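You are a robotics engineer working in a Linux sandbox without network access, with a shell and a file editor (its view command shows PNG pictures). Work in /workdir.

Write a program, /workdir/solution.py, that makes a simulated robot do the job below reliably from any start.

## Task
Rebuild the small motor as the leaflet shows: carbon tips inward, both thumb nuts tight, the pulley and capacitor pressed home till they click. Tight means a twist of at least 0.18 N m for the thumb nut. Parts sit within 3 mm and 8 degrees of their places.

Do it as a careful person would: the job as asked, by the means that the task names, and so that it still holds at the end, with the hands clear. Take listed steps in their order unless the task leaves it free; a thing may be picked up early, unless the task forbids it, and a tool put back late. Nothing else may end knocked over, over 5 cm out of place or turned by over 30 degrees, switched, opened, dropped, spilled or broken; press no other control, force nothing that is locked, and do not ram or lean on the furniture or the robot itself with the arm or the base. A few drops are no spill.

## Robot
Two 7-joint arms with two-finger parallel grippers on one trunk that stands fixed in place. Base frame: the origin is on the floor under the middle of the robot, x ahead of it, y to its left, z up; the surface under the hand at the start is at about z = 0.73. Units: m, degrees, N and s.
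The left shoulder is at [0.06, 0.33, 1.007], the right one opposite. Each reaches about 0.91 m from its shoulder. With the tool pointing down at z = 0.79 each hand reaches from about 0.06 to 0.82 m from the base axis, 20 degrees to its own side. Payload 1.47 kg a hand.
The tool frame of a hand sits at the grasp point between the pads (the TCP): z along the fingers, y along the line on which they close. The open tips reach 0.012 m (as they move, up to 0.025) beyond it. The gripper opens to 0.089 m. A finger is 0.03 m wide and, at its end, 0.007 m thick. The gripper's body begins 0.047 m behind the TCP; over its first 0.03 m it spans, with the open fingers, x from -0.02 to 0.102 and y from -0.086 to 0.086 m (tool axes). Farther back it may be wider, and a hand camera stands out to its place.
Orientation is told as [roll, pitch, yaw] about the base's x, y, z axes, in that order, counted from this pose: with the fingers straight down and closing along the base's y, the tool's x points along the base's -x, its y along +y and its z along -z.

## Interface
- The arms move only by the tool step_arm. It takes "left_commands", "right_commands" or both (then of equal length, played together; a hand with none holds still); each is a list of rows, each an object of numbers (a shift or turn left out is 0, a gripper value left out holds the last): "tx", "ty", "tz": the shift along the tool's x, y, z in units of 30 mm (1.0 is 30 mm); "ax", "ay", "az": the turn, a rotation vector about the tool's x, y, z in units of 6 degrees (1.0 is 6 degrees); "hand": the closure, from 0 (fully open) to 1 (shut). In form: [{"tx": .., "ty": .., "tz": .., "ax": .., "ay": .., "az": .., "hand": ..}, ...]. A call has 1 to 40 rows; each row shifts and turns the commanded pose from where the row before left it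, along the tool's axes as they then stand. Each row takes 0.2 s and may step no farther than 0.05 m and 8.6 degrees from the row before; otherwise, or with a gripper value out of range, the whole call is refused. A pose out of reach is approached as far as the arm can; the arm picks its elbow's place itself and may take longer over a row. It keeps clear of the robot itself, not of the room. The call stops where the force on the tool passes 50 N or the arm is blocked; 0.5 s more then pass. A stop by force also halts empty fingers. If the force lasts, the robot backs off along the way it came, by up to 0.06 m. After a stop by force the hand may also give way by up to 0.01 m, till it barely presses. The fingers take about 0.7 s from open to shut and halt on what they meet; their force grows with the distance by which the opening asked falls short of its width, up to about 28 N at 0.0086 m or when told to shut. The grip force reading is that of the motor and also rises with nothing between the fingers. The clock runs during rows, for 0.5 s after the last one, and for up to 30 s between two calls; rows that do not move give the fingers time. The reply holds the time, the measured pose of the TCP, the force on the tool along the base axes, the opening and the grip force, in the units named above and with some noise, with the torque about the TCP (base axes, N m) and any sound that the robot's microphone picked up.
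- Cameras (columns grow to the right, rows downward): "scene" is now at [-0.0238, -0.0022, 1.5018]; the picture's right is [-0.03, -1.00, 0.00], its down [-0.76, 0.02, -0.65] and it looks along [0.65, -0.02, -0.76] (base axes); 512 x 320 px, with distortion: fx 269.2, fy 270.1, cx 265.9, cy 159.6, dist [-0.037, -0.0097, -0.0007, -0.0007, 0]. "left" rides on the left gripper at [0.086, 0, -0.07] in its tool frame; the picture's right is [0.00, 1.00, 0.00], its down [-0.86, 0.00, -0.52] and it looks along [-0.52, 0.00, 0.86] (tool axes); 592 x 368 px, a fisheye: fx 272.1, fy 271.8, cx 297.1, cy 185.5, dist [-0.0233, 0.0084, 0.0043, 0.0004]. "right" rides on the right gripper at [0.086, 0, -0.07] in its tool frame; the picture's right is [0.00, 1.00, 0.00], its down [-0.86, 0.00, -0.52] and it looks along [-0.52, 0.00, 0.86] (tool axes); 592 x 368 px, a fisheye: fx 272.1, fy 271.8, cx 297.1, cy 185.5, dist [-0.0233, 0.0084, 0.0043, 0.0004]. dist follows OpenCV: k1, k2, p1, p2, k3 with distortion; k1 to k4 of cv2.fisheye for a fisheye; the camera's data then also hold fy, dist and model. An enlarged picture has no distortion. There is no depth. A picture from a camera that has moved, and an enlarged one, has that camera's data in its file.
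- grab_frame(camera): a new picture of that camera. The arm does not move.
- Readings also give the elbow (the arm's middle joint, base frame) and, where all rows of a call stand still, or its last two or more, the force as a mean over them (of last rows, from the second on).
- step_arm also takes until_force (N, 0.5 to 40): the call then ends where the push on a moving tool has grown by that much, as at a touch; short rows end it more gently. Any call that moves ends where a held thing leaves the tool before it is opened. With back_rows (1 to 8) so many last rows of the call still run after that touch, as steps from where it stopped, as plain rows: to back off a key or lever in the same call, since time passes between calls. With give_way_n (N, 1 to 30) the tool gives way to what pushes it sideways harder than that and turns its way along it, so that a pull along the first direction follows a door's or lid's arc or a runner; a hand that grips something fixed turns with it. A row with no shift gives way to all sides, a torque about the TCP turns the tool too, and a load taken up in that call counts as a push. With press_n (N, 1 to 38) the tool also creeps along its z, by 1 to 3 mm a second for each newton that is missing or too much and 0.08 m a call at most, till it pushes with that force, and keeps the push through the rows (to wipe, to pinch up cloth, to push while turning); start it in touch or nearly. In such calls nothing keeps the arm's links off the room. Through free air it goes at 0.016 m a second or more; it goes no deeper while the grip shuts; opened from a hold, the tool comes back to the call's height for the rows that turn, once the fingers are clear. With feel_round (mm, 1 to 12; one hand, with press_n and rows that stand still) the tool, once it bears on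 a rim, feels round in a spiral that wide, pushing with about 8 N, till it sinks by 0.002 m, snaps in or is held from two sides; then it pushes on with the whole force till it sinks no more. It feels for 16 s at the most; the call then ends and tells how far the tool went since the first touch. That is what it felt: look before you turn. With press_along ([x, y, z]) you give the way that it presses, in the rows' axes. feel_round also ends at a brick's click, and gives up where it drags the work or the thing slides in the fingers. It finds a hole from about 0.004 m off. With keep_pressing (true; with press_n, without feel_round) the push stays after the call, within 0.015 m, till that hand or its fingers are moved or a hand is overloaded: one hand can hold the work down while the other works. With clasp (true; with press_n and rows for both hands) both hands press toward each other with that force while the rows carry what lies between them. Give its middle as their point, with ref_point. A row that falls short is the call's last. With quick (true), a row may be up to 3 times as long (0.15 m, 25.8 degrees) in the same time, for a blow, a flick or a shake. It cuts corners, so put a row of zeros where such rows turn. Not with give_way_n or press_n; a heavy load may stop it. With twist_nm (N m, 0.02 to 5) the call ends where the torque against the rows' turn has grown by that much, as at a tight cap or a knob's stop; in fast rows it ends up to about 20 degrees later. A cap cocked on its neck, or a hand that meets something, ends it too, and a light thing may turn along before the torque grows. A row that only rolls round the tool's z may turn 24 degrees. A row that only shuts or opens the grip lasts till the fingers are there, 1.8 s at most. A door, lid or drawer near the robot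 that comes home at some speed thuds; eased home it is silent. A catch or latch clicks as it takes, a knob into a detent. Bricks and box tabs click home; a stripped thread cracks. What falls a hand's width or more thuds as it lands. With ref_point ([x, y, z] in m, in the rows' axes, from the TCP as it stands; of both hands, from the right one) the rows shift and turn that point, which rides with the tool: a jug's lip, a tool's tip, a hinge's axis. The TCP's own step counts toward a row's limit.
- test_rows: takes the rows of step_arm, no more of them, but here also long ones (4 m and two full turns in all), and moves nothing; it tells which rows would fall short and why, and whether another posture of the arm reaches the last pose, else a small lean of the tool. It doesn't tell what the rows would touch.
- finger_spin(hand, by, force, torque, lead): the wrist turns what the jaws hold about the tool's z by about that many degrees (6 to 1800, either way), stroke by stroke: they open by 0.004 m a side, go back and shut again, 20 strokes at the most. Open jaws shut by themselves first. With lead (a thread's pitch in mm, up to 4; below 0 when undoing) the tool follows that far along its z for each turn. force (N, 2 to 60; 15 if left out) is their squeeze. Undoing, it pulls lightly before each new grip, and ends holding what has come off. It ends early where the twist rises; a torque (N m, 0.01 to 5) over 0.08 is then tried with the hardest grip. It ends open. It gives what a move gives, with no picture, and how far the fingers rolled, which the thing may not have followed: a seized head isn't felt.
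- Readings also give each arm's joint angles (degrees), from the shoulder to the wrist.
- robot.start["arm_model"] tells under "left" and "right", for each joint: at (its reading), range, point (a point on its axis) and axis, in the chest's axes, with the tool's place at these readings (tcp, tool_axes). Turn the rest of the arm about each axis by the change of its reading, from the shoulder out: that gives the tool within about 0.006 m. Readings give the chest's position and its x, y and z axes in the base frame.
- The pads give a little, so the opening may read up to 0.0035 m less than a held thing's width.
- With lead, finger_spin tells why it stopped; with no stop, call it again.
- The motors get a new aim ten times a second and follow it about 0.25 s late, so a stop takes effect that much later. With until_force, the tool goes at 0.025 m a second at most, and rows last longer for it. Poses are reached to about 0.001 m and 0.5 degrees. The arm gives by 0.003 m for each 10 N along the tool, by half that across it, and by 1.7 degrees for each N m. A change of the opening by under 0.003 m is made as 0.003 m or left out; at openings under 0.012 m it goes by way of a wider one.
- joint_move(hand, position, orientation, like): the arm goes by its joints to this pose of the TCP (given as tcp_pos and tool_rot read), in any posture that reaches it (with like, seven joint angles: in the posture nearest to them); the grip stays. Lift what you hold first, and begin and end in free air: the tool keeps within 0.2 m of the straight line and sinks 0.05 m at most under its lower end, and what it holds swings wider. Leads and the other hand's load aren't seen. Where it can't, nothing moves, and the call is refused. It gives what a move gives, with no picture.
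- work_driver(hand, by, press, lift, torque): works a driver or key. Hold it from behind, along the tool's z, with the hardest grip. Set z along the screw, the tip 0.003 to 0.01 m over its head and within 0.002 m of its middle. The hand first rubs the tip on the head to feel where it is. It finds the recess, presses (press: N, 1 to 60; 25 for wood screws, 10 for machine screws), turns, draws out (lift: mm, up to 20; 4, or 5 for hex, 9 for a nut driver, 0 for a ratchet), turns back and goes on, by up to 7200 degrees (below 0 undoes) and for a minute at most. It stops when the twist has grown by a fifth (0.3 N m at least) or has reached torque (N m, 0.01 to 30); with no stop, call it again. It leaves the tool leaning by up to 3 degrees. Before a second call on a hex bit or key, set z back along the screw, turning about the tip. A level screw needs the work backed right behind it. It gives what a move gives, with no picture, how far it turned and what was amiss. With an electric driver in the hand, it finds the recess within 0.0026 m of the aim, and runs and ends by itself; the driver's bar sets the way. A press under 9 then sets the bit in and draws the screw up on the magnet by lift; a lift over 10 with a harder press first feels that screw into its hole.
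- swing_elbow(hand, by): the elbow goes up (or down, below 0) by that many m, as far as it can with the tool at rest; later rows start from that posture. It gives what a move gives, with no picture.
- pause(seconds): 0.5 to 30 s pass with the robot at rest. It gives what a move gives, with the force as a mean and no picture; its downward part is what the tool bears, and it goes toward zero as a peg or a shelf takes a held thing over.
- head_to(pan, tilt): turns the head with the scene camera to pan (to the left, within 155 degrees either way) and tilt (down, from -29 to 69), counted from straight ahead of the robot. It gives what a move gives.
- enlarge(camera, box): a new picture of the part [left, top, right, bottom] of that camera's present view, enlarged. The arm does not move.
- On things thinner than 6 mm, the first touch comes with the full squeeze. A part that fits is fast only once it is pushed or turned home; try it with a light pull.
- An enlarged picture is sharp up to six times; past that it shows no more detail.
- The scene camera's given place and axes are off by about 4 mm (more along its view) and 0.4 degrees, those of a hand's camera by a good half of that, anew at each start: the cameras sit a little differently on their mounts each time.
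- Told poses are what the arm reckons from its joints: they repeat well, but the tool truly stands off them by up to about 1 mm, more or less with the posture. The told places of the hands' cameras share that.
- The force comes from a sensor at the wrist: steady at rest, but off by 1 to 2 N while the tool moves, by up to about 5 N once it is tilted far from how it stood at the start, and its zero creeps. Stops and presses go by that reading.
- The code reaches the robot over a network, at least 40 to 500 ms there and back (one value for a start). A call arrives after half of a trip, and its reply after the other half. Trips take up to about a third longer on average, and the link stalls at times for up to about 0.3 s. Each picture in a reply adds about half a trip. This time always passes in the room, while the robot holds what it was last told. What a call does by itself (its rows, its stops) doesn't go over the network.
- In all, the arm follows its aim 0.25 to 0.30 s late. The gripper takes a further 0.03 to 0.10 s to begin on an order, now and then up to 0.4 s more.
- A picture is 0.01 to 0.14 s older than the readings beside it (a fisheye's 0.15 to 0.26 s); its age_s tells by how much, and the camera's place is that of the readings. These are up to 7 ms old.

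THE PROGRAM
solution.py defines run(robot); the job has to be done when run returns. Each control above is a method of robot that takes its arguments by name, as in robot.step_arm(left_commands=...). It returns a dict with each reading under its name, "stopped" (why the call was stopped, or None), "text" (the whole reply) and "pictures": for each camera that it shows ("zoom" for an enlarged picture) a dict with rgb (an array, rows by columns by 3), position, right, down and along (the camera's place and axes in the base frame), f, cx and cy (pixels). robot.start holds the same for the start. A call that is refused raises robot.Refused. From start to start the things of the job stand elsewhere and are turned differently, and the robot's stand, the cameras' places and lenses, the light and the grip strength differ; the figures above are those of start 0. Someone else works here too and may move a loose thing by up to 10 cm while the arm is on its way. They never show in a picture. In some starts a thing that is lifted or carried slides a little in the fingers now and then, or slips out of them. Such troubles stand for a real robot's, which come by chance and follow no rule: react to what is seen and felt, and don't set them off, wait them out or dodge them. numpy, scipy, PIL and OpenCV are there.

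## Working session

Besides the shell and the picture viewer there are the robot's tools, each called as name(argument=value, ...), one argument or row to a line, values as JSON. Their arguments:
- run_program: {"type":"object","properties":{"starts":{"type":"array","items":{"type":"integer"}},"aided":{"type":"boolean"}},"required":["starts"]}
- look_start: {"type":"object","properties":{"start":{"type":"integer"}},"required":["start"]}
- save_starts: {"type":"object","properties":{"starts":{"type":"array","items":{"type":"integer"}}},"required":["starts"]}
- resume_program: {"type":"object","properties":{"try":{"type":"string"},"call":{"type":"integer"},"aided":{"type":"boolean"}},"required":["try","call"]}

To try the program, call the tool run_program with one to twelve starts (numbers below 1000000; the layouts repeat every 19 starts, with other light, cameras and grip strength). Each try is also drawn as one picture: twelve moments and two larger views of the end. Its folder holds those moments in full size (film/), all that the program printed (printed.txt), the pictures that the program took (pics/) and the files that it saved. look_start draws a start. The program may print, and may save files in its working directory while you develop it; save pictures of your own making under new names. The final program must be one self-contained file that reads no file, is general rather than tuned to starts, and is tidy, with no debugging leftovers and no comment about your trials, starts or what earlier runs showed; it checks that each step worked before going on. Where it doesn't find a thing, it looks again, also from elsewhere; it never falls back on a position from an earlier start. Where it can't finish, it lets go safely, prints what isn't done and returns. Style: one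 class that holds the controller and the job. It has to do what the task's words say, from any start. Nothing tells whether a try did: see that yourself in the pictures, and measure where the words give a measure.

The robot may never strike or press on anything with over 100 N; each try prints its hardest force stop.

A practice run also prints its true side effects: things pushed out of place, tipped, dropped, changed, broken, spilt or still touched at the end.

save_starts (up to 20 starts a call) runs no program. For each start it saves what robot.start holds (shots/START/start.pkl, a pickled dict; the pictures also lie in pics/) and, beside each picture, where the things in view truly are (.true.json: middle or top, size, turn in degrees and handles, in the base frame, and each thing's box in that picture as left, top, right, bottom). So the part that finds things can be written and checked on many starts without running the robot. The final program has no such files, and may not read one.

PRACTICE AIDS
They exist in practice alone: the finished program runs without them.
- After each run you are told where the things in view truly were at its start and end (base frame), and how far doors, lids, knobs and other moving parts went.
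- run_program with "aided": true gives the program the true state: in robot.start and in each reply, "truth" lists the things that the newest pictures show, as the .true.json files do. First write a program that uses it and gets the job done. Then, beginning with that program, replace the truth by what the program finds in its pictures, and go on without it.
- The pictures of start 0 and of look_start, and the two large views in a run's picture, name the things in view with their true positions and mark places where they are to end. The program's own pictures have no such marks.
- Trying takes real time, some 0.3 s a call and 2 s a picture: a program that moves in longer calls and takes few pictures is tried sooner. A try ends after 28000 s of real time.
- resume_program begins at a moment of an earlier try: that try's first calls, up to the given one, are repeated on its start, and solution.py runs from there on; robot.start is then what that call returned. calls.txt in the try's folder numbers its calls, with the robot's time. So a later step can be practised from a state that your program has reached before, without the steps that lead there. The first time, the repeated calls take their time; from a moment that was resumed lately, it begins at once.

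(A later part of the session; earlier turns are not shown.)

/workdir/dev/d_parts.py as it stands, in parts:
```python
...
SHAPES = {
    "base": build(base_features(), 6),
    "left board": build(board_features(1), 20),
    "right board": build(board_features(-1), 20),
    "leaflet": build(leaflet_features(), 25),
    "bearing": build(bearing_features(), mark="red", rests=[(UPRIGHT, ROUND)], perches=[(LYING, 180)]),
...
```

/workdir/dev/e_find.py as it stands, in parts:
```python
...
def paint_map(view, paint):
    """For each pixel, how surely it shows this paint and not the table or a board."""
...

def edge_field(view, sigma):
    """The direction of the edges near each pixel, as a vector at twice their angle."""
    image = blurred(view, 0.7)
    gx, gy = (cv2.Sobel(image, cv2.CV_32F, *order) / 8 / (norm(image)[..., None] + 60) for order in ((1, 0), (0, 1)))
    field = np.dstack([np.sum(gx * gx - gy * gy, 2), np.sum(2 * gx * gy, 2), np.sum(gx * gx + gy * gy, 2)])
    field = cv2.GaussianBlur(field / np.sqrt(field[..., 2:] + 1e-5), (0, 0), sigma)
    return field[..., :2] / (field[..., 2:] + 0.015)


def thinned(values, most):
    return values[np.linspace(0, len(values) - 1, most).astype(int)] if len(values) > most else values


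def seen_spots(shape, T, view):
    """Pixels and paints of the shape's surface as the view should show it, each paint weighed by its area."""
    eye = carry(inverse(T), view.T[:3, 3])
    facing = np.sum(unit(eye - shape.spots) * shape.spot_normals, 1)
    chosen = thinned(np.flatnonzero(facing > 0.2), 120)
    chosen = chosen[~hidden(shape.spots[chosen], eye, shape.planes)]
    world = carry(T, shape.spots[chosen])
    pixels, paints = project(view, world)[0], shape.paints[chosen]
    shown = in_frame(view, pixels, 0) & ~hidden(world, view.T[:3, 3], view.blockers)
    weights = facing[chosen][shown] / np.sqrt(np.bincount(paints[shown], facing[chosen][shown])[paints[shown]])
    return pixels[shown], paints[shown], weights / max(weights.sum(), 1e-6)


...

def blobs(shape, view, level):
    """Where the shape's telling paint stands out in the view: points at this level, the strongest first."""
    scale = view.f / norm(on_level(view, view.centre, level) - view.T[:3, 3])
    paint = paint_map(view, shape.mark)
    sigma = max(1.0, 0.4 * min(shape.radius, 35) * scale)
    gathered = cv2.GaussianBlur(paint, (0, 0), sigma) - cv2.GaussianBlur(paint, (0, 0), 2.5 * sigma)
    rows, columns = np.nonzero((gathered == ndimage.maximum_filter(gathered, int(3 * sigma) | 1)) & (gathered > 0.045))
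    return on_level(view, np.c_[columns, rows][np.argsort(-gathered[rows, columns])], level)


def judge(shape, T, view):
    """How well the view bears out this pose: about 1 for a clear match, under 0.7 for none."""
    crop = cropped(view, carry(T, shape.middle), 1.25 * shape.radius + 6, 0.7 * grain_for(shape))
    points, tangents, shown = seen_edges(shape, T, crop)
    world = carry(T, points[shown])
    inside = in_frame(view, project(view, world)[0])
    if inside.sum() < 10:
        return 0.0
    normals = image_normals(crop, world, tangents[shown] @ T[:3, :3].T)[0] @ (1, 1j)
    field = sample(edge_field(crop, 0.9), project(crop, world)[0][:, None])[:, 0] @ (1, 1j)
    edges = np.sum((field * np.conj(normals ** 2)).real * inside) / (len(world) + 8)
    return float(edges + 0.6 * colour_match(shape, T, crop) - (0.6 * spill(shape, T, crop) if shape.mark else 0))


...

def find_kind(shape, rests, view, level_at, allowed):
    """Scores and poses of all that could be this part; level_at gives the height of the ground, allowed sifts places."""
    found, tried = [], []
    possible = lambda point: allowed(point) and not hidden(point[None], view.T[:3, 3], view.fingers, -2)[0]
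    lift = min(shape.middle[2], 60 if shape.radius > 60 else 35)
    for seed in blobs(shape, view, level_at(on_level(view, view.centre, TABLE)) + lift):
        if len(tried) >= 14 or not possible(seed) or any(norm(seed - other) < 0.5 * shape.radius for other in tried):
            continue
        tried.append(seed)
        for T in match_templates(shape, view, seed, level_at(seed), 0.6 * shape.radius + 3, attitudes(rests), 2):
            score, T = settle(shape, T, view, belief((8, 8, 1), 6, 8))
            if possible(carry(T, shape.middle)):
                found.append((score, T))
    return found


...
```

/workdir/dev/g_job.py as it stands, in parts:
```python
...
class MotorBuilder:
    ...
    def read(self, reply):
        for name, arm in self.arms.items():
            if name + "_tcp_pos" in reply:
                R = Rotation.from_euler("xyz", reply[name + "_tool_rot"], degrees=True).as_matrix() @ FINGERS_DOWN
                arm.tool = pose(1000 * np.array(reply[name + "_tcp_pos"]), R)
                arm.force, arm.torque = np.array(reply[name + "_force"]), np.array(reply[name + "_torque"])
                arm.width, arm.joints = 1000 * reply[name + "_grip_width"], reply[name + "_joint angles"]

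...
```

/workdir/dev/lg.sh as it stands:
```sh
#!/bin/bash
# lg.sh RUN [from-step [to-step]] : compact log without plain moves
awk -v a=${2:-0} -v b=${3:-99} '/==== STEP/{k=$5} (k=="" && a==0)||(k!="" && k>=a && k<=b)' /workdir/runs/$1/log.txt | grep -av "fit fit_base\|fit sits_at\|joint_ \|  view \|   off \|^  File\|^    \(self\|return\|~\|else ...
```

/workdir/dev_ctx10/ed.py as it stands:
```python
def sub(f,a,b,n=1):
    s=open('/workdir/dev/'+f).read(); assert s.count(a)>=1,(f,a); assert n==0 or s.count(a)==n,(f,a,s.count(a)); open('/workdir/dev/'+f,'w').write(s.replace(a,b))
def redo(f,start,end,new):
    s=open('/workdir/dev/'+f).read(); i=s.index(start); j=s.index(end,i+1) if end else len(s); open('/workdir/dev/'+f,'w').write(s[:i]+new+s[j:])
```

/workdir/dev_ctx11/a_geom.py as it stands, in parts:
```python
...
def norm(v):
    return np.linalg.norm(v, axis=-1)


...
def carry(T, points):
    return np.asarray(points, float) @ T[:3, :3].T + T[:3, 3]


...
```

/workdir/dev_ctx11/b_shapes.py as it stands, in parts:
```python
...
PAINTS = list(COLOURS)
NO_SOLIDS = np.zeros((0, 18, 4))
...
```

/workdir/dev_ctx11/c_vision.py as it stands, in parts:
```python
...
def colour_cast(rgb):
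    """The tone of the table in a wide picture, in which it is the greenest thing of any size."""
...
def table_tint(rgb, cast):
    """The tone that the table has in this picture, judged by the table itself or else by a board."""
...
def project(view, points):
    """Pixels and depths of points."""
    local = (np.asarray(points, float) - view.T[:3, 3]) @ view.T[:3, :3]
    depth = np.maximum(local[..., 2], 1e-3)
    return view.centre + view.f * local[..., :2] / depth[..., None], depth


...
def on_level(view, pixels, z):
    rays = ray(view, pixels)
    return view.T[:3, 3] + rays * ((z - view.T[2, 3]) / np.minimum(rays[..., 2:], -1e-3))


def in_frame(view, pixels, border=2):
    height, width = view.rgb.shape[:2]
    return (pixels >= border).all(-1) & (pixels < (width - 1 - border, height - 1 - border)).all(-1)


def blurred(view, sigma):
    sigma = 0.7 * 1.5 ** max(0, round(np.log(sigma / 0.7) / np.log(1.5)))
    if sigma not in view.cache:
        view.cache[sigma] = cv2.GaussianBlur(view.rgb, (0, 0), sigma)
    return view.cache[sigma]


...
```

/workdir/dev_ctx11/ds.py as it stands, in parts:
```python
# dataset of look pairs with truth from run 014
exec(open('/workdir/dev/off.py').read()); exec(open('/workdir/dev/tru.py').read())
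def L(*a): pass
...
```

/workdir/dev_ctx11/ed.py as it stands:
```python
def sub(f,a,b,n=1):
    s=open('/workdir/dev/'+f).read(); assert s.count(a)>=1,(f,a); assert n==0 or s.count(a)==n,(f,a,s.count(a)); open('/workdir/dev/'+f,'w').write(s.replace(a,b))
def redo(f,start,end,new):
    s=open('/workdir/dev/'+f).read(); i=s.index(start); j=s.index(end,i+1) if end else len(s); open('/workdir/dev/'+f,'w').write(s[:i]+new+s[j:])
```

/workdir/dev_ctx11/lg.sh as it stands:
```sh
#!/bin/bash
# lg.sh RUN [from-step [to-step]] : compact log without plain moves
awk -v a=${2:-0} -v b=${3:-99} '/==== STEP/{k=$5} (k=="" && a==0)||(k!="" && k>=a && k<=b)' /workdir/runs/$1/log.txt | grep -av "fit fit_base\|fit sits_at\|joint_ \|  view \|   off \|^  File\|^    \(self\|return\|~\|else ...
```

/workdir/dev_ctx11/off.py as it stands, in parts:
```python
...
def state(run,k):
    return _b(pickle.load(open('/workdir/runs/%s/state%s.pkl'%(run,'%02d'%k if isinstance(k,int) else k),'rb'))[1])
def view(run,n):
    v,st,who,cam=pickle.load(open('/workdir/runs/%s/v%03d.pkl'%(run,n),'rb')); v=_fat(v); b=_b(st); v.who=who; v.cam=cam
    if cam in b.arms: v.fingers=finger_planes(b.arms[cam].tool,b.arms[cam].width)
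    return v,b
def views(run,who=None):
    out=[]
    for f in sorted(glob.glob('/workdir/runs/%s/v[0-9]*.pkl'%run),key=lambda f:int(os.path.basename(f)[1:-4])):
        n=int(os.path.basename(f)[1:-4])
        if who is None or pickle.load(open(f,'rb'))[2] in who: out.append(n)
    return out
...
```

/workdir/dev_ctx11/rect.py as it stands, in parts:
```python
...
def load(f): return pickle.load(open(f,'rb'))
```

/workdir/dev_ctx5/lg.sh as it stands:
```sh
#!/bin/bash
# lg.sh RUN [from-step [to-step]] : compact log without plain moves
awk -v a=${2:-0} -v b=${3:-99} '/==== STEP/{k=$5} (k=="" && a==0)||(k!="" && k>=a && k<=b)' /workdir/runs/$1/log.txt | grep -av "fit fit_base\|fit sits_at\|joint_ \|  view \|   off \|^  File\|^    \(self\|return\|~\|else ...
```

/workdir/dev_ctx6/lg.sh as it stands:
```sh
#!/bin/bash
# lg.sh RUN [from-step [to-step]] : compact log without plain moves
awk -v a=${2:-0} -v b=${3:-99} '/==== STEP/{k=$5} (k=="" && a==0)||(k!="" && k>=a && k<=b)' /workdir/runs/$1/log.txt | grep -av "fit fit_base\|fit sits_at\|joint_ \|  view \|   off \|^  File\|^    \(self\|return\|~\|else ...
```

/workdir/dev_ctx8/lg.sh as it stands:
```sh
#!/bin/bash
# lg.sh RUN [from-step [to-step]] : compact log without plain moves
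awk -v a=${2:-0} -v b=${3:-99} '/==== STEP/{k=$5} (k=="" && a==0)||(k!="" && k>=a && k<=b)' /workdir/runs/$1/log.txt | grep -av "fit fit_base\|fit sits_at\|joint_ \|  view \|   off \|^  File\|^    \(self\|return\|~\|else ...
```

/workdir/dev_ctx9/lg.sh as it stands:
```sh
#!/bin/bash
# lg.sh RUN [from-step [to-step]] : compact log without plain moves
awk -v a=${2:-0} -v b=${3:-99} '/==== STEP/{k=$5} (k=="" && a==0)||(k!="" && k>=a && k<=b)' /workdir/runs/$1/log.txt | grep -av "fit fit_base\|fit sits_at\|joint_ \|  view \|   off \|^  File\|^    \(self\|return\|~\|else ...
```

View /tmp/m.png

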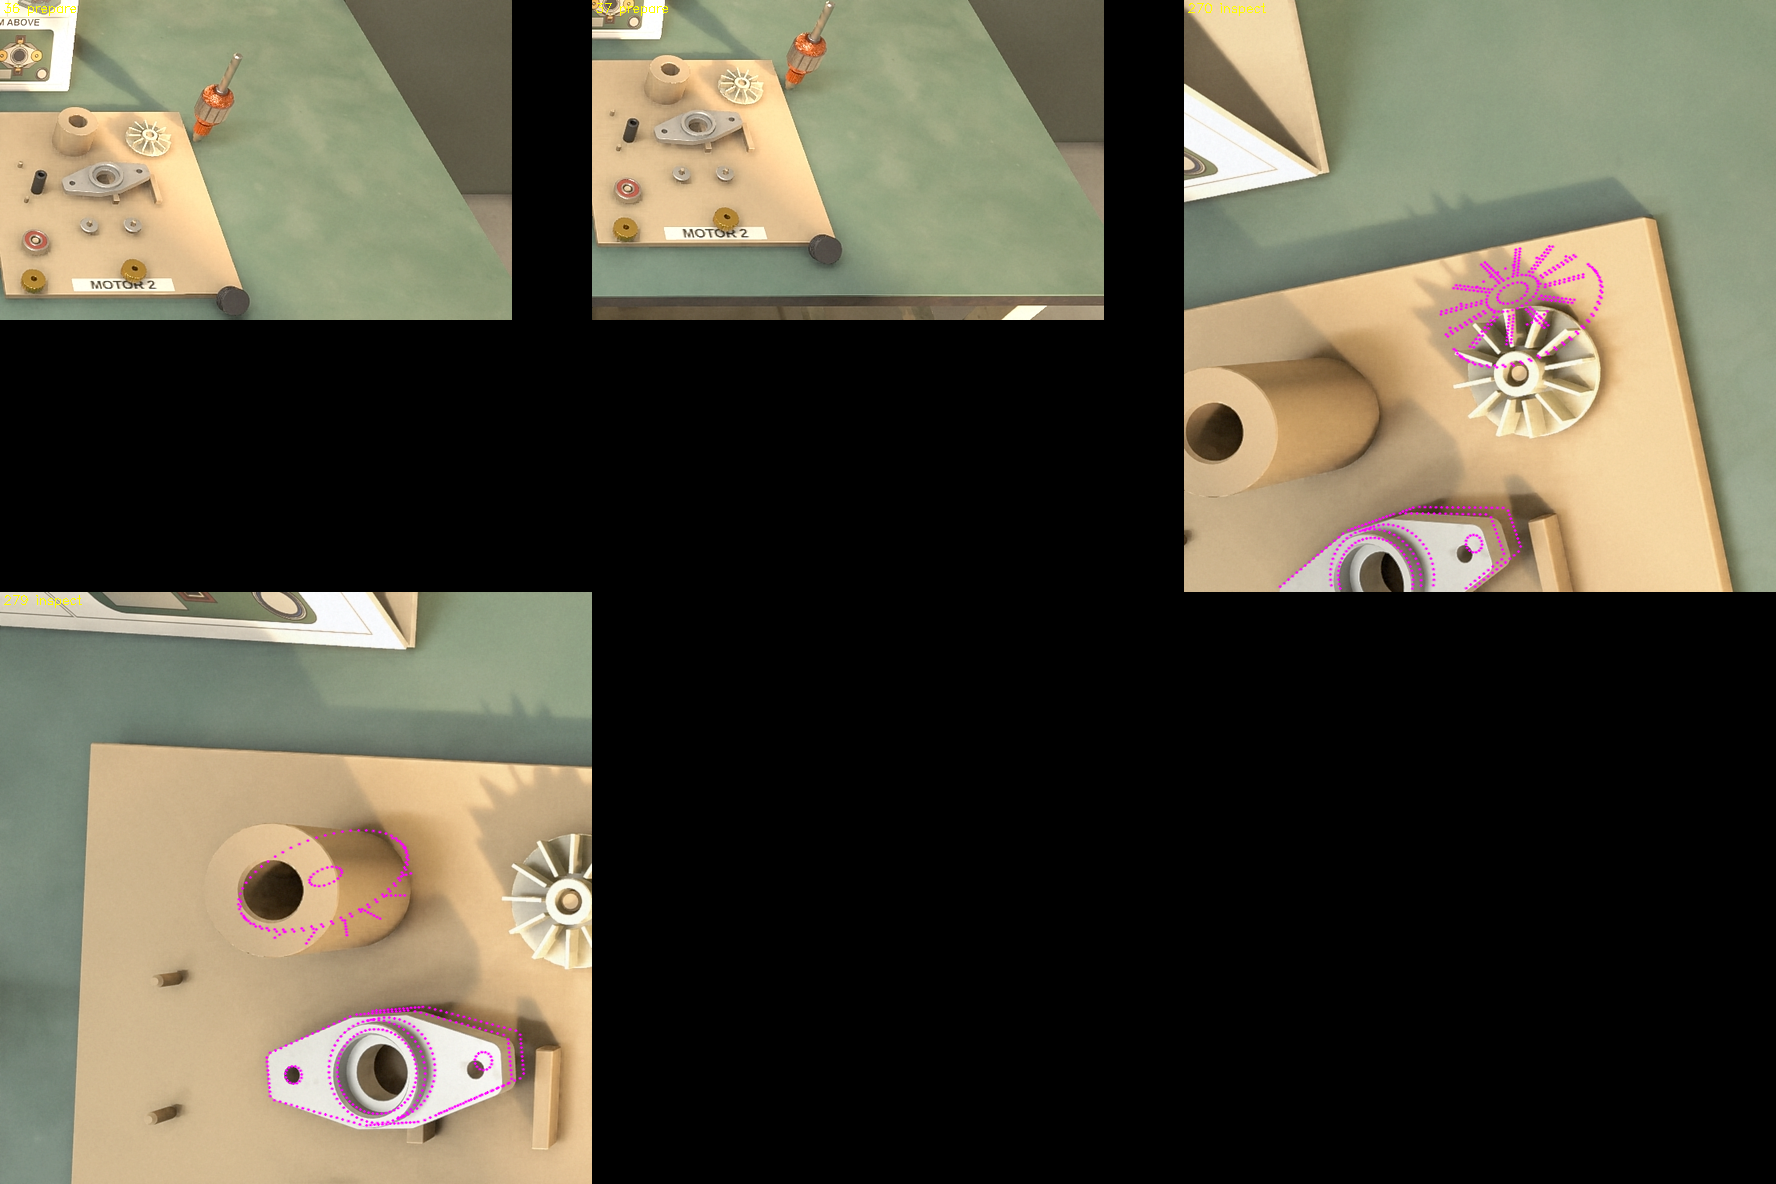

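```bash
cd /workdir; cat > /tmp/e1.py <<'EOF'
exec(open('/workdir/dev/ed.py').read())
redo('e_find.py','def edge_field(view, sigma):','def thinned(','''def edge_tensor(view, sigma):
    """The edges near each pixel: their direction, as a vector at twice their angle, and their strength."""
    image = blurred(view, 0.7)
    gx, gy = (cv2.Sobel(image, cv2.CV_32F, *order) / 8 / (norm(image)[..., None] + 60) for order in ((1, 0), (0, 1)))
    field = np.dstack([np.sum(gx * gx - gy * gy, 2), np.sum(2 * gx * gy, 2), np.sum(gx * gx + gy * gy, 2)])
    return cv2.GaussianBlur(field / np.sqrt(field[..., 2:] + 1e-5), (0, 0), sigma)


def edge_field(view, sigma):
    """The direction of the edges near each pixel, as a vector that is nearly 1 long where they are clear."""
    tensor = edge_tensor(view, sigma)
    return tensor[..., :2] / (tensor[..., 2:] + 0.015)


''')
redo('e_find.py','def blobs(shape, view, level):','def judge(','''def painted(shape, view, sigma):
    """For each pixel, by how much the shape's telling paint stands out round it."""
    paint = paint_map(view, shape.mark)
    return cv2.GaussianBlur(paint, (0, 0), sigma) - cv2.GaussianBlur(paint, (0, 0), 2.5 * sigma) - 0.045


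def edged(shape, view, sigma):
    """For each pixel, how much the edges round it run all ways, as they do round a part in any light."""
    tensor = edge_tensor(view, 1.6 * sigma)
    return tensor[..., 2] - norm(tensor[..., :2]) - 0.004


def blobs(shape, view, level, sign):
    """Where this sign of the shape stands out in the view: points at this level, the strongest first."""
    scale = view.f / norm(on_level(view, view.centre, level) - view.T[:3, 3])
    sigma = max(1.0, 0.4 * min(shape.radius, 35) * scale)
    gathered = sign(shape, view, sigma)
    rows, columns = np.nonzero((gathered == ndimage.maximum_filter(gathered, int(3 * sigma) | 1)) & (gathered > 0))
    return on_level(view, np.c_[columns, rows][np.argsort(-gathered[rows, columns])], level)


''')
sub('e_find.py','def find_kind(shape, rests, view, level_at, allowed):\n    """Scores and poses of all that could be this part; level_at gives the height of the ground, allowed sifts places."""','def find_kind(shape, rests, view, level_at, allowed, sign):\n    """Scores and poses of all that could be this part by this sign; level_at gives the ground\'s height, allowed sifts places."""')
sub('e_find.py','TABLE)) + lift):','TABLE)) + lift, sign):')
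EOF
python /tmp/e1.py
cat > /tmp/t1.py <<'EOF'
exec(open('/workdir/dev/off.py').read())
run='035_start1001'
for n in (36,37,270):
    v,b=view(run,n)
    if n<40:
        v.T=v.told@state(run,0).head_mount
    b=state(run,0)
    for kind in ('fan','washer'):
        sh=SHAPES[kind]
        s=blobs(sh,v,739+5,edged)
        scale = v.f / norm(on_level(v, v.centre, 744) - v.T[:3, 3]); sigma = max(1.0, 0.4 * min(sh.radius, 35) * scale)
        g=edged(sh,v,sigma)
        print(n,kind,len(s),[(tuple(np.round(p[:2]).astype(int).tolist()), round(float(g[tuple(np.round(project(v,p)[0][::-1]).astype(int))]),3)) for p in s[:22]])
        t=time.time(); f=find_kind(sh,sh.usual,v,b.level_at,lambda p:True,edged)
        print('   ',['%.2f %s'%(sc,np.round(carry(T,sh.middle))) for sc,T in sorted(f,key=lambda e:-e[0])[:6]],time.time()-t)
EOF
python /tmp/t1.py
```

```text
36 fan 24 [((837, -253), 0.06), ((470, -313), 0.051), ((681, -386), 0.048), ((749, -488), 0.042), ((612, -247), 0.039), ((466, -196), 0.036), ((606, -367), 0.033), ((519, -220), 0.033), ((617, -325), 0.03), ((450, -421), 0.026), ((709, -299), 0.021), ((597, -747), 0.007), ((819, -701), 0.002), ((748, -781), 0.001), ((958, -754), 0.001), ((912, -941), 0.001), ((895, -796), 0.001), ((672, -610), 0.001), ((958, -638), 0.001), ((539, -486), 0.001), ((557, -517), 0.001), ((959, -554), 0.0)]
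    ['0.64 [ 684. -387.  744.]', '0.62 [ 684. -387.  744.]', '0.40 [ 846. -250.  735.]', '0.39 [ 845. -250.  735.]', '0.39 [ 708. -303.  744.]', '0.37 [ 707. -303.  744.]'] 1.428347110748291
36 washer 197 [((622, -243), 0.126), ((464, -282), 0.115), ((463, -300), 0.113), ((765, -500), 0.101), ((464, -327), 0.099), ((690, -385), 0.094), ((835, -236), 0.093), ((801, -271), 0.092), ((844, -250), 0.091), ((524, -222), 0.089), ((595, -229), 0.087), ((606, -368), 0.077), ((912, -242), 0.075), ((622, -309), 0.072), ((664, -386), 0.069), ((737, -481), 0.064), ((700, -456), 0.062), ((714, -463), 0.062), ((686, -450), 0.061), ((709, -311), 0.06), ((473, -205), 0.057), ((884, -293), 0.057)]
    ['0.86 [ 813. -276.  731.]', '0.50 [ 784. -513.  731.]', '0.46 [ 528. -220.  740.]', '0.45 [ 929. -254.  731.]', '0.31 [ 854. -247.  731.]', '0.31 [ 854. -248.  731.]'] 0.2525336742401123
37 fan 25 [((845, -239), 0.075), ((469, -311), 0.053), ((683, -386), 0.045), ((748, -487), 0.043), ((611, -247), 0.038), ((466, -196), 0.034), ((607, -368), 0.032), ((519, -220), 0.032), ((617, -326), 0.03), ((455, -424), 0.026), ((707, -301), 0.02), ((360, -359), 0.013), ((359, -489), 0.012), ((359, -598), 0.01), ((360, -161), 0.009), ((598, -748), 0.007), ((735, -794), 0.001), ((829, -819), 0.001), ((844, -719), 0.001), ((801, -859), 0.001), ((670, -607), 0.001), ((550, -487), 0.001)]
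    ['0.68 [ 684. -387.  744.]', '0.63 [ 684. -387.  744.]', '0.43 [ 708. -303.  744.]', '0.42 [ 708. -303.  744.]', '0.25 [ 473. -203.  744.]', '0.25 [ 471. -201.  744.]'] 1.1024115085601807
37 washer 165 [((624, -241), 0.124), ((464, -283), 0.119), ((462, -299), 0.116), ((463, -324), 0.103), ((769, -498), 0.095), ((686, -384), 0.094), ((801, -271), 0.092), ((595, -230), 0.089), ((831, -241), 0.088), ((525, -219), 0.085), ((839, -219), 0.082), ((604, -368), 0.075), ((622, -310), 0.071), ((664, -383), 0.065), ((691, -453), 0.062), ((716, -466), 0.06), ((709, -312), 0.058), ((619, -331), 0.056), ((466, -219), 0.052), ((472, -204), 0.052), ((715, -294), 0.048), ((444, -406), 0.047)]
    ['0.86 [ 813. -276.  731.]', '0.64 [ 784. -512.  731.]', '0.47 [ 622. -320.  740.]', '0.46 [ 526. -220.  740.]', '0.46 [ 668. -380.  740.]', '0.30 [ 462. -330.  740.]'] 0.2559332847595215
270 fan 5 [((688, -383), 0.061), ((623, -308), 0.035), ((684, -236), 0.024), ((783, -308), 0.013), ((793, -260), 0.011)]
    ['0.67 [ 680. -381.  745.]', '0.63 [ 680. -381.  745.]', '0.26 [ 681. -251.  744.]', '0.24 [ 805. -303.  735.]', '0.22 [ 806. -291.  735.]', '0.17 [ 636. -309.  744.]'] 0.6090531349182129
270 washer 22 [((689, -376), 0.113), ((700, -397), 0.078), ((619, -304), 0.069), ((667, -404), 0.05), ((686, -252), 0.045), ((613, -341), 0.037), ((619, -372), 0.036), ((779, -315), 0.035), ((791, -260), 0.031), ((730, -441), 0.022), ((643, -228), 0.016), ((678, -313), 0.009), ((704, -300), 0.007), ((634, -336), 0.006), ((728, -361), 0.006), ((697, -276), 0.005), ((755, -361), 0.004), ((765, -274), 0.003), ((663, -275), 0.002), ((834, -269), 0.002), ((846, -334), 0.001), ((611, -263), 0.0)]
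    ['0.62 [ 681. -374.  740.]', '0.47 [ 672. -399.  740.]', '0.36 [ 691. -396.  740.]', '0.33 [ 725. -435.  740.]', '0.30 [ 791. -296.  731.]', '0.28 [ 798. -239.  731.]'] 0.3082418441772461
```

```bash
cd /workdir; cat > /tmp/t2.py <<'EOF'
exec(open('/workdir/dev/off.py').read())
run='035_start1001'
for n,pts in ((36,{'sunwood':[(165,120),(185,200),(200,250),(175,160)],'wood':[(60,250),(40,140)],'fan':[(150,135),(140,130),(160,140),(150,148)]}),(270,{'sunwood':[(440,300),(460,500),(400,470)],'wood':[(200,480),(100,330)],'fan':[(390,380),(400,350),(320,372),(370,410),(375,330)]})):
    v,b=view(run,n); print(n,'tint',v.tint)
    pm=paint_map(v,'cream'); 
    for k,ps in pts.items():
        for x,y in ps: print('  ',k,np.round(blurred(v,0.7)[y,x]),np.round(v.cache['tones'][y,x],2),round(float(pm[y,x]),2))
    cv2.imwrite('/tmp/p%d.png'%n,np.hstack([v.rgb[...,::-1],np.repeat(255*pm[...,None],3,2)]).astype(np.uint8))
EOF
python /tmp/t2.py; ls runs | wc -l; ls runs | head -100 | tr '\n' ' '
```

```text
36 tint [-0.08036566 -0.28709126  4.9008904 ]
   sunwood [254. 214. 145.] [ 0.25 -0.09  0.42] 0.85
   sunwood [254. 217. 149.] [ 0.23 -0.08  0.44] 0.89
   sunwood [242. 195. 137.] [ 0.29 -0.05  0.36] 0.59
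   sunwood [255. 224. 154.] [ 0.21 -0.08  0.46] 0.87
   wood [222. 183. 132.] [ 0.27 -0.03  0.3 ] 0.8
   wood [200. 163. 115.] [ 0.28 -0.05  0.18] 0.68
   fan [243. 202. 142.] [ 0.26 -0.05  0.38] 0.85
   fan [175. 159. 121.] [0.17 0.02 0.15] 0.23
   fan [230. 198. 140.] [ 0.23 -0.05  0.35] 0.89
   fan [194. 168. 121.] [ 0.22 -0.03  0.2 ] 0.86
270 tint [-0.10115337 -0.22312307  4.888932  ]
   sunwood [242. 205. 146.] [ 0.26 -0.11  0.41] 0.72
   sunwood [241. 205. 146.] [ 0.26 -0.11  0.41] 0.74
   sunwood [241. 203. 144.] [ 0.27 -0.11  0.4 ] 0.68
   wood [162. 136.  98.] [ 0.27 -0.09  0.02] 0.63
   wood [178. 148. 106.] [ 0.28 -0.1   0.1 ] 0.52
   fan [100.  81.  47.] [ 0.3  -0.26 -0.52] 0.0
   fan [199. 181. 147.] [0.2  0.02 0.31] 0.48
   fan [219. 186. 126.] [ 0.26 -0.15  0.3 ] 0.42
   fan [194. 167. 110.] [ 0.25 -0.18  0.18] 0.26
   fan [157. 146. 118.] [0.17 0.02 0.09] 0.2
91
002_start1 003_start0 004_start0 004_start1 004_start10 004_start11 004_start2 004_start3 004_start4 004_start5 004_start6 004_start7 004_start8 004_start9 005_start0 006_start0 007_start0 008_start0 009_start0 009_start12 009_start13 009_start14 009_start15 009_start16 009_start17 009_start18 009_start7 010_start0 011_start0 012_start0 013_start0 014_start19 014_start20 014_start21 014_start22 014_start26 014_start28 014_start30 014_start37 015_start0 016_start0 017_start0 018_start0 019_start0 020_start1 020_start18 020_start2 020_start9 021_start40 021_start41 021_start45 021_start56 022_start57 022_start59 022_start61 022_start64 023_start57 024_start76 024_start79 024_start84 024_start85 025_start80 025_start81 025_start82 025_start86 026_start81 027_start87 027_start88 027_start89 027_start92 028_start78 028_start90 028_start91 028_start93 032_start1003 032_start1009 032_start1021 032_start90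 033_start1003 034_start1007 034_start1010 034_start1025 034_start90 035_start1001 035_start1011 035_start1012 035_start1036 035_start1037 035_start1039 035_start1044 035_start1055 
```

```bash
cd /workdir; cat > /tmp/t3.py <<'EOF'
exec(open('/workdir/dev/off.py').read())
def med(v,T,sh,paint):
    px,pa,w=seen_spots(sh,T,v); m=pa==PAINTS.index(paint)
    if m.sum()<8: return None
    c,r=np.round(px[m]).astype(int).T; return np.median(v.cache['tones'][r,c],0)
for run in sorted(os.listdir('/workdir/runs')):
    if run<'024' or not os.path.exists('/workdir/runs/%s/state00.pkl'%run): continue
    b=state(run,0); out={}
    for n in [n for n in views(run)[:22] if pickle.load(open('/workdir/runs/%s/v%03d.pkl'%(run,n),'rb'))[2]=='prepare' ][-6:]:
        v,_=view(run,n); v.T=v.told@b.head_mount
        if run<'032': v.tint=table_tint(v.rgb,colour_cast(b.head.rgb))
        if not hasattr(v,'blockers') or v.blockers is None: v.blockers=NO_SOLIDS
        paint_map(v,'cream')
        for nm in ('left board','right board'):
            pts=carry(b.fixtures[nm].T,np.array([(x,y,0) for x in range(-110,111,20) for y in range(-110,111,20)],float))
            px=project(v,pts)[0]; ok=in_frame(v,px)
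            if ok.sum()>30:
                c,r=np.round(px[ok]).astype(int).T; out.setdefault(nm[0]+'wood',[]).append(np.median(v.cache['tones'][r,c],0))
        for p in b.loose:
            if p.kind in('fan','bracket') and p.score>0.75:
                m=med(v,p.T,p.shape,p.shape.mark)
                if m is not None: out.setdefault(p.kind,[]).append(m)
        out.setdefault('tint',[]).append(v.tint)
    print(run[4:],*['%s %s'%(k,np.round(np.median(out[k],0),2)) for k in sorted(out)],'fan%.2f'%max([p.score for p in b.loose if p.kind=='fan']+[0]),flush=True)
EOF
python /tmp/t3.py 2>&1 | sed 's/  */ /g'
```

```text
start76 bracket [0.2 0.08 0.45] fan [ 0.24 -0.06 0.44] lwood [ 0.33 -0.14 0.46] rwood [ 0.33 -0.15 0.44] tint [-0.14 -0.22 4.57] fan1.05
start79 bracket [0.21 0.05 0.05] fan [ 0.24 -0.07 0.32] lwood [ 0.33 -0.14 0.52] rwood [ 0.34 -0.15 0.35] tint [-0.17 -0.17 4.54] fan1.04
start84 bracket [0.21 0.06 0.21] fan [ 0.24 -0.06 0.31] lwood [ 0.33 -0.12 0.51] rwood [ 0.33 -0.14 0.36] tint [-0.16 -0.17 4.61] fan1.03
start85 bracket [0.22 0.06 0.12] fan [ 0.24 -0.07 0.28] lwood [ 0.33 -0.14 0.51] rwood [ 0.34 -0.15 0.33] tint [-0.16 -0.2 4.56] fan0.94
start80 bracket [0.21 0.06 0.23] fan [ 0.24 -0.06 0.33] lwood [ 0.33 -0.13 0.46] rwood [ 0.34 -0.13 0.41] tint [-0.22 -0.11 4.68] fan1.02
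start81 bracket [0.22 0.06 0.19] fan [ 0.24 -0.07 0.29] lwood [ 0.33 -0.13 0.5 ] rwood [ 0.34 -0.15 0.33] tint [-0.16 -0.17 4.53] fan1.01
start82 bracket [0.21 0.06 0.19] fan [ 0.23 -0.07 0.29] lwood [ 0.33 -0.12 0.5 ] rwood [ 0.33 -0.14 0.35] tint [-0.19 -0.14 4.79] fan1.06
start86 bracket [0.22 0.06 0.3 ] fan [ 0.24 -0.07 0.38] lwood [ 0.33 -0.12 0.45] rwood [ 0.33 -0.14 0.38] tint [-0.19 -0.16 4.73] fan1.06
start87 bracket [0.22 0.06 0.29] fan [ 0.25 -0.07 0.37] lwood [ 0.33 -0.12 0.43] rwood [ 0.34 -0.14 0.42] tint [-0.19 -0.16 4.57] fan1.08
start88 bracket [0.21 0.06 0.27] fan [ 0.24 -0.07 0.27] lwood [ 0.33 -0.12 0.5 ] rwood [ 0.33 -0.14 0.32] tint [-0.15 -0.16 4.67] fan1.03
start89 bracket [0.22 0.06 0.33] fan [ 0.24 -0.06 0.33] lwood [ 0.34 -0.13 0.45] rwood [ 0.34 -0.14 0.43] tint [-0.21 -0.14 4.54] fan1.09
start92 bracket [0.21 0.06 0.27] fan [ 0.24 -0.07 0.32] lwood [ 0.32 -0.12 0.47] rwood [ 0.33 -0.14 0.42] tint [-0.14 -0.17 4.71] fan1.05
start78 bracket [0.22 0.07 0.31] fan [ 0.23 -0.04 0.3 ] lwood [ 0.33 -0.12 0.39] rwood [ 0.32 -0.13 0.46] tint [-0.16 -0.14 4.8 ] fan0.91
start91 bracket [0.21 0.06 0.24] fan [ 0.23 -0.07 0.33] lwood [ 0.33 -0.13 0.47] rwood [ 0.33 -0.14 0.42] tint [-0.17 -0.14 4.64] fan1.06
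start93 bracket [0.22 0.06 0.24] fan [ 0.24 -0.06 0.4 ] lwood [ 0.33 -0.13 0.45] rwood [ 0.33 -0.15 0.35] tint [-0.15 -0.15 4.69] fan1.03
start1003 bracket [0.22 0.06 0.24] fan [ 0.24 -0.07 0.38] lwood [ 0.33 -0.13 0.47] rwood [ 0.33 -0.14 0.42] tint [-0.13 -0.14 4.61] fan1.03
start1009 bracket [0.22 0.06 0.21] fan [ 0.24 -0.06 0.34] lwood [ 0.32 -0.12 0.44] rwood [ 0.33 -0.13 0.38] tint [-0.23 -0.15 4.68] fan1.05
start1021 bracket [0.21 0.04 0.18] lwood [ 0.29 -0.12 0.4 ] rwood [ 0.22 -0.14 0.42] tint [-0.11 -0.19 4.97] fan0.65
start90 bracket [0.21 0.06 0.24] fan [ 0.23 -0.06 0.37] lwood [ 0.33 -0.12 0.4 ] rwood [ 0.33 -0.14 0.41] tint [-0.03 -0.3 4.58] fan0.98
start1007 bracket [0.2 0.09 0.44] fan [ 0.24 -0.07 0.35] lwood [ 0.33 -0.13 0.46] rwood [ 0.34 -0.14 0.42] tint [-0.18 -0.18 4.62] fan1.05
start1010 bracket [0.22 0.06 0.07] fan [ 0.24 -0.07 0.3 ] lwood [ 0.33 -0.13 0.53] rwood [ 0.34 -0.15 0.36] tint [-0.14 -0.15 4.5 ] fan1.02
start1025 bracket [0.21 0.09 0.4 ] fan [ 0.25 -0.07 0.29] lwood [ 0.34 -0.12 0.48] rwood [ 0.34 -0.14 0.35] tint [-0.18 -0.21 4.29] fan0.97
start90 bracket [0.21 0.06 0.24] fan [ 0.23 -0.06 0.4 ] lwood [ 0.33 -0.12 0.41] rwood [ 0.33 -0.14 0.41] tint [-0.03 -0.3 4.57] fan0.99
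start1001 bracket [0.21 0.09 0.23] lwood [ 0.32 -0.12 0.42] rwood [ 0.3 -0.08 0.31] tint [-0.15 -0.19 4.9 ] fan0.72
start1011 bracket [0.22 0.06 0.23] fan [ 0.24 -0.07 0.35] lwood [ 0.33 -0.13 0.45] rwood [ 0.34 -0.14 0.43] tint [-0.19 -0.16 4.61] fan1.04
start1012 bracket [0.22 0.05 0.14] fan [ 0.23 -0.07 0.25] lwood [ 0.33 -0.14 0.49] rwood [ 0.33 -0.15 0.32] tint [-0.04 -0.23 4.57] fan0.96
start1036 bracket [0.2 0.06 0.26] fan [ 0.23 -0.07 0.33] lwood [ 0.33 -0.12 0.43] rwood [ 0.32 -0.15 0.35] tint [-0.11 -0.23 4.63] fan1.02
start1037 bracket [0.22 0.06 0.3 ] fan [ 0.24 -0.07 0.35] lwood [ 0.34 -0.13 0.46] rwood [ 0.34 -0.14 0.42] tint [-0.29 -0.13 4.56] fan1.05
start1039 bracket [0.21 0.07 0.2 ] fan [ 0.24 -0.06 0.25] lwood [ 0.32 -0.12 0.5 ] rwood [ 0.33 -0.13 0.36] tint [-0.14 -0.18 4.69] fan1.02
start1044 bracket [0.2 0.08 0.4 ] fan [ 0.23 -0.07 0.17] lwood [ 0.33 -0.14 0.45] rwood [ 0.34 -0.15 0.27] tint [-0.1 -0.23 4.43] fan0.94
start1055 bracket [0.22 0.06 0.33] fan [ 0.24 -0.06 0.4 ] lwood [ 0.33 -0.13 0.44] rwood [ 0.34 -0.15 0.37] tint [-0.11 -0.22 4.64] fan1.00
```

```bash
cd /workdir; W=250 dev/lg.sh 035_start1037 17 17 | head -70; grep -ah "heard" runs/03[2-5]*/log.txt | grep -ao "heard: .*" | sort | uniq -c
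```

```text
[419 1216] ==== STEP 17 capacitor call 419 
[423 1227] note capacitor sc1.20 [680.4 370.5 751.7] z[0.57 -0.82 0. ] 
[425 1233] note capacitor sc1.20 [681. 370.4 751.7] z[0.57 -0.82 0. ] 
[425 1233] plan capacitor 4.9 left w 24 [18. 0. 31.] yaw-235 lean-15 roll0 c0.9 l0.0 | yaw-165 lean75 roll0 c3.8 l0.0 
[427 1237] step_a l 9 {'until_force': 6} [686.3 362.1 769.1] F [1.3 -0.6 -0.5]  w34.1 
[431 1247] held sup0.98 sc1.13
[431 1247] sight capacitor [0.5 -0.7 0.1] [-0. -0.5 -0.1] 
[433 1256] step_a l 28 {'until_force': 8} [494.3 -60.6 788.8] F [1.2 -0.8 -1.6]  w24.5 
[437 1261] step_a l 12 {'until_force': 6} [494.7 -60.8 780.6] F [1.6 -0.7 -0.6]  w24.5 stopped in row 9 (left hand): FORCE
[437 1261] SHORT 6.6 gate 9.0 end -2.0 dF [0.4 0.1 1.1]
[438 1264] step_a l 10 {'press_n': 30, 'press_along': [-0.9677091704819711, 0.003519437837762998, 0.25204478753269494]} [495.9 -60.8 771.3] F [-8.6 6.7 27.8]  w24.5 heard: snap
[440 1268] step_a l 9 [495.9 -60.9 806.6] F [1.2 -0.6 -1.3]  w28.5 heard: pop stopped in row 3 (left hand): the held thing left the tool; the commanded pose is now the measured one
[440 1268] !!!! SETBACK the left hand was stopped: stopped in row 3 (left hand): the held thing left the tool; the commanded pose is now the measured one
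[440 1268] ==== STEP 17 capacitor call 440 recover
[448 1277] PARTS 1s capacitor 1.20 [470 -79 750] up-1.0;
[448 1277] ==== STEP 17 capacitor call 448 
[450 1284] note capacitor sc1.19 [470.1 -78.2 750.2] z[0. -0. -1.] 
[450 1284] spots [587. 233. 739.] [417. 3. 730.] [552. -492. 730.]
[453 1301] note capacitor sc1.32 [470.5 -78.1 750.2] z[-0. -0. -1.] 
[453 1301] plan capacitor 10.2 left w 24 [-18. 0. 10.] yaw-210 lean60 roll0 c1.3 l0.0 | yaw-225 lean-30 roll0 c9.0 l0.4 STAGE
[455 1306] step_a l 11 {'until_force': 6} [455.2 -69.1 760.7] F [0.9 -0.7 -0.8]  w33.2 
[458 1317] step_a l 16 {'until_force': 4} [594.8 224. 769.3] F [1.3 -0.5 0.1]  w24.8 stopped in row 16 (left hand): FORCE
[462 1326] note capacitor sc1.26 [587.8 231.2 751.5] z[-0.71 0.71 0. ] 
[471 1355] note capacitor sc1.20 [587.3 231.7 751.5] z[-0.71 0.71 0. ] 
[471 1355] plan capacitor 2.9 left w 24 [-16. 0. 35.] yaw-225 lean60 roll0 c1.3 l0.0 | yaw15 lean-30 roll-0 c1.3 l0.0 
[473 1359] step_a l 9 {'until_force': 6} [576.8 241.6 768.1] F [0.8 -0.3 -0.9]  w33.5 [50 42 -54 136 130 73 -143]
[477 1366] held sup0.86 sc1.06
[477 1366] sight capacitor [0.6 1.4 0.7] [-0.2 -0.1 0.1] 
[479 1374] step_a l 27 {'until_force': 8} [496.1 -60.4 795.1] F [1.1 -0.5 -1.6]  w24.8 
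[481 1378] step_a l 12 {'until_force': 6} [496.3 -60.2 786.1] F [1. 0.1 -0.3]  w24.8 stopped in row 10 (left hand): FORCE
[481 1378] SHORT 6.0 gate 9.0 end -2.0 dF [-0.1 0.5 1.3]
[482 1380] step_a l 10 {'press_n': 30, 'press_along': [0.4984877397538303, 0.0030260343635249223, 0.8668914675039479]} [497.6 -60.3 775. ] F [-9.1 7.9 28.3]  w24.8 heard: snap
      1 heard: pop stopped in row 3 (left hand): the held thing left the tool; the commanded pose is now the measured one
     27 heard: snap
      1 heard: thud stopped in row 11 (right hand): the held thing left the tool; the commanded pose is now the measured one
      1 heard: thud stopped in row 15 (right hand): the held thing left the tool; the commanded pose is now the measured one
      1 heard: thud stopped in row 16 (left hand): the held thing left the tool; the commanded pose is now the measured one
      1 heard: thud stopped in row 7 (right hand): the held thing left the tool; the commanded pose is now the measured one
      2 heard: thud, thud, thud
```

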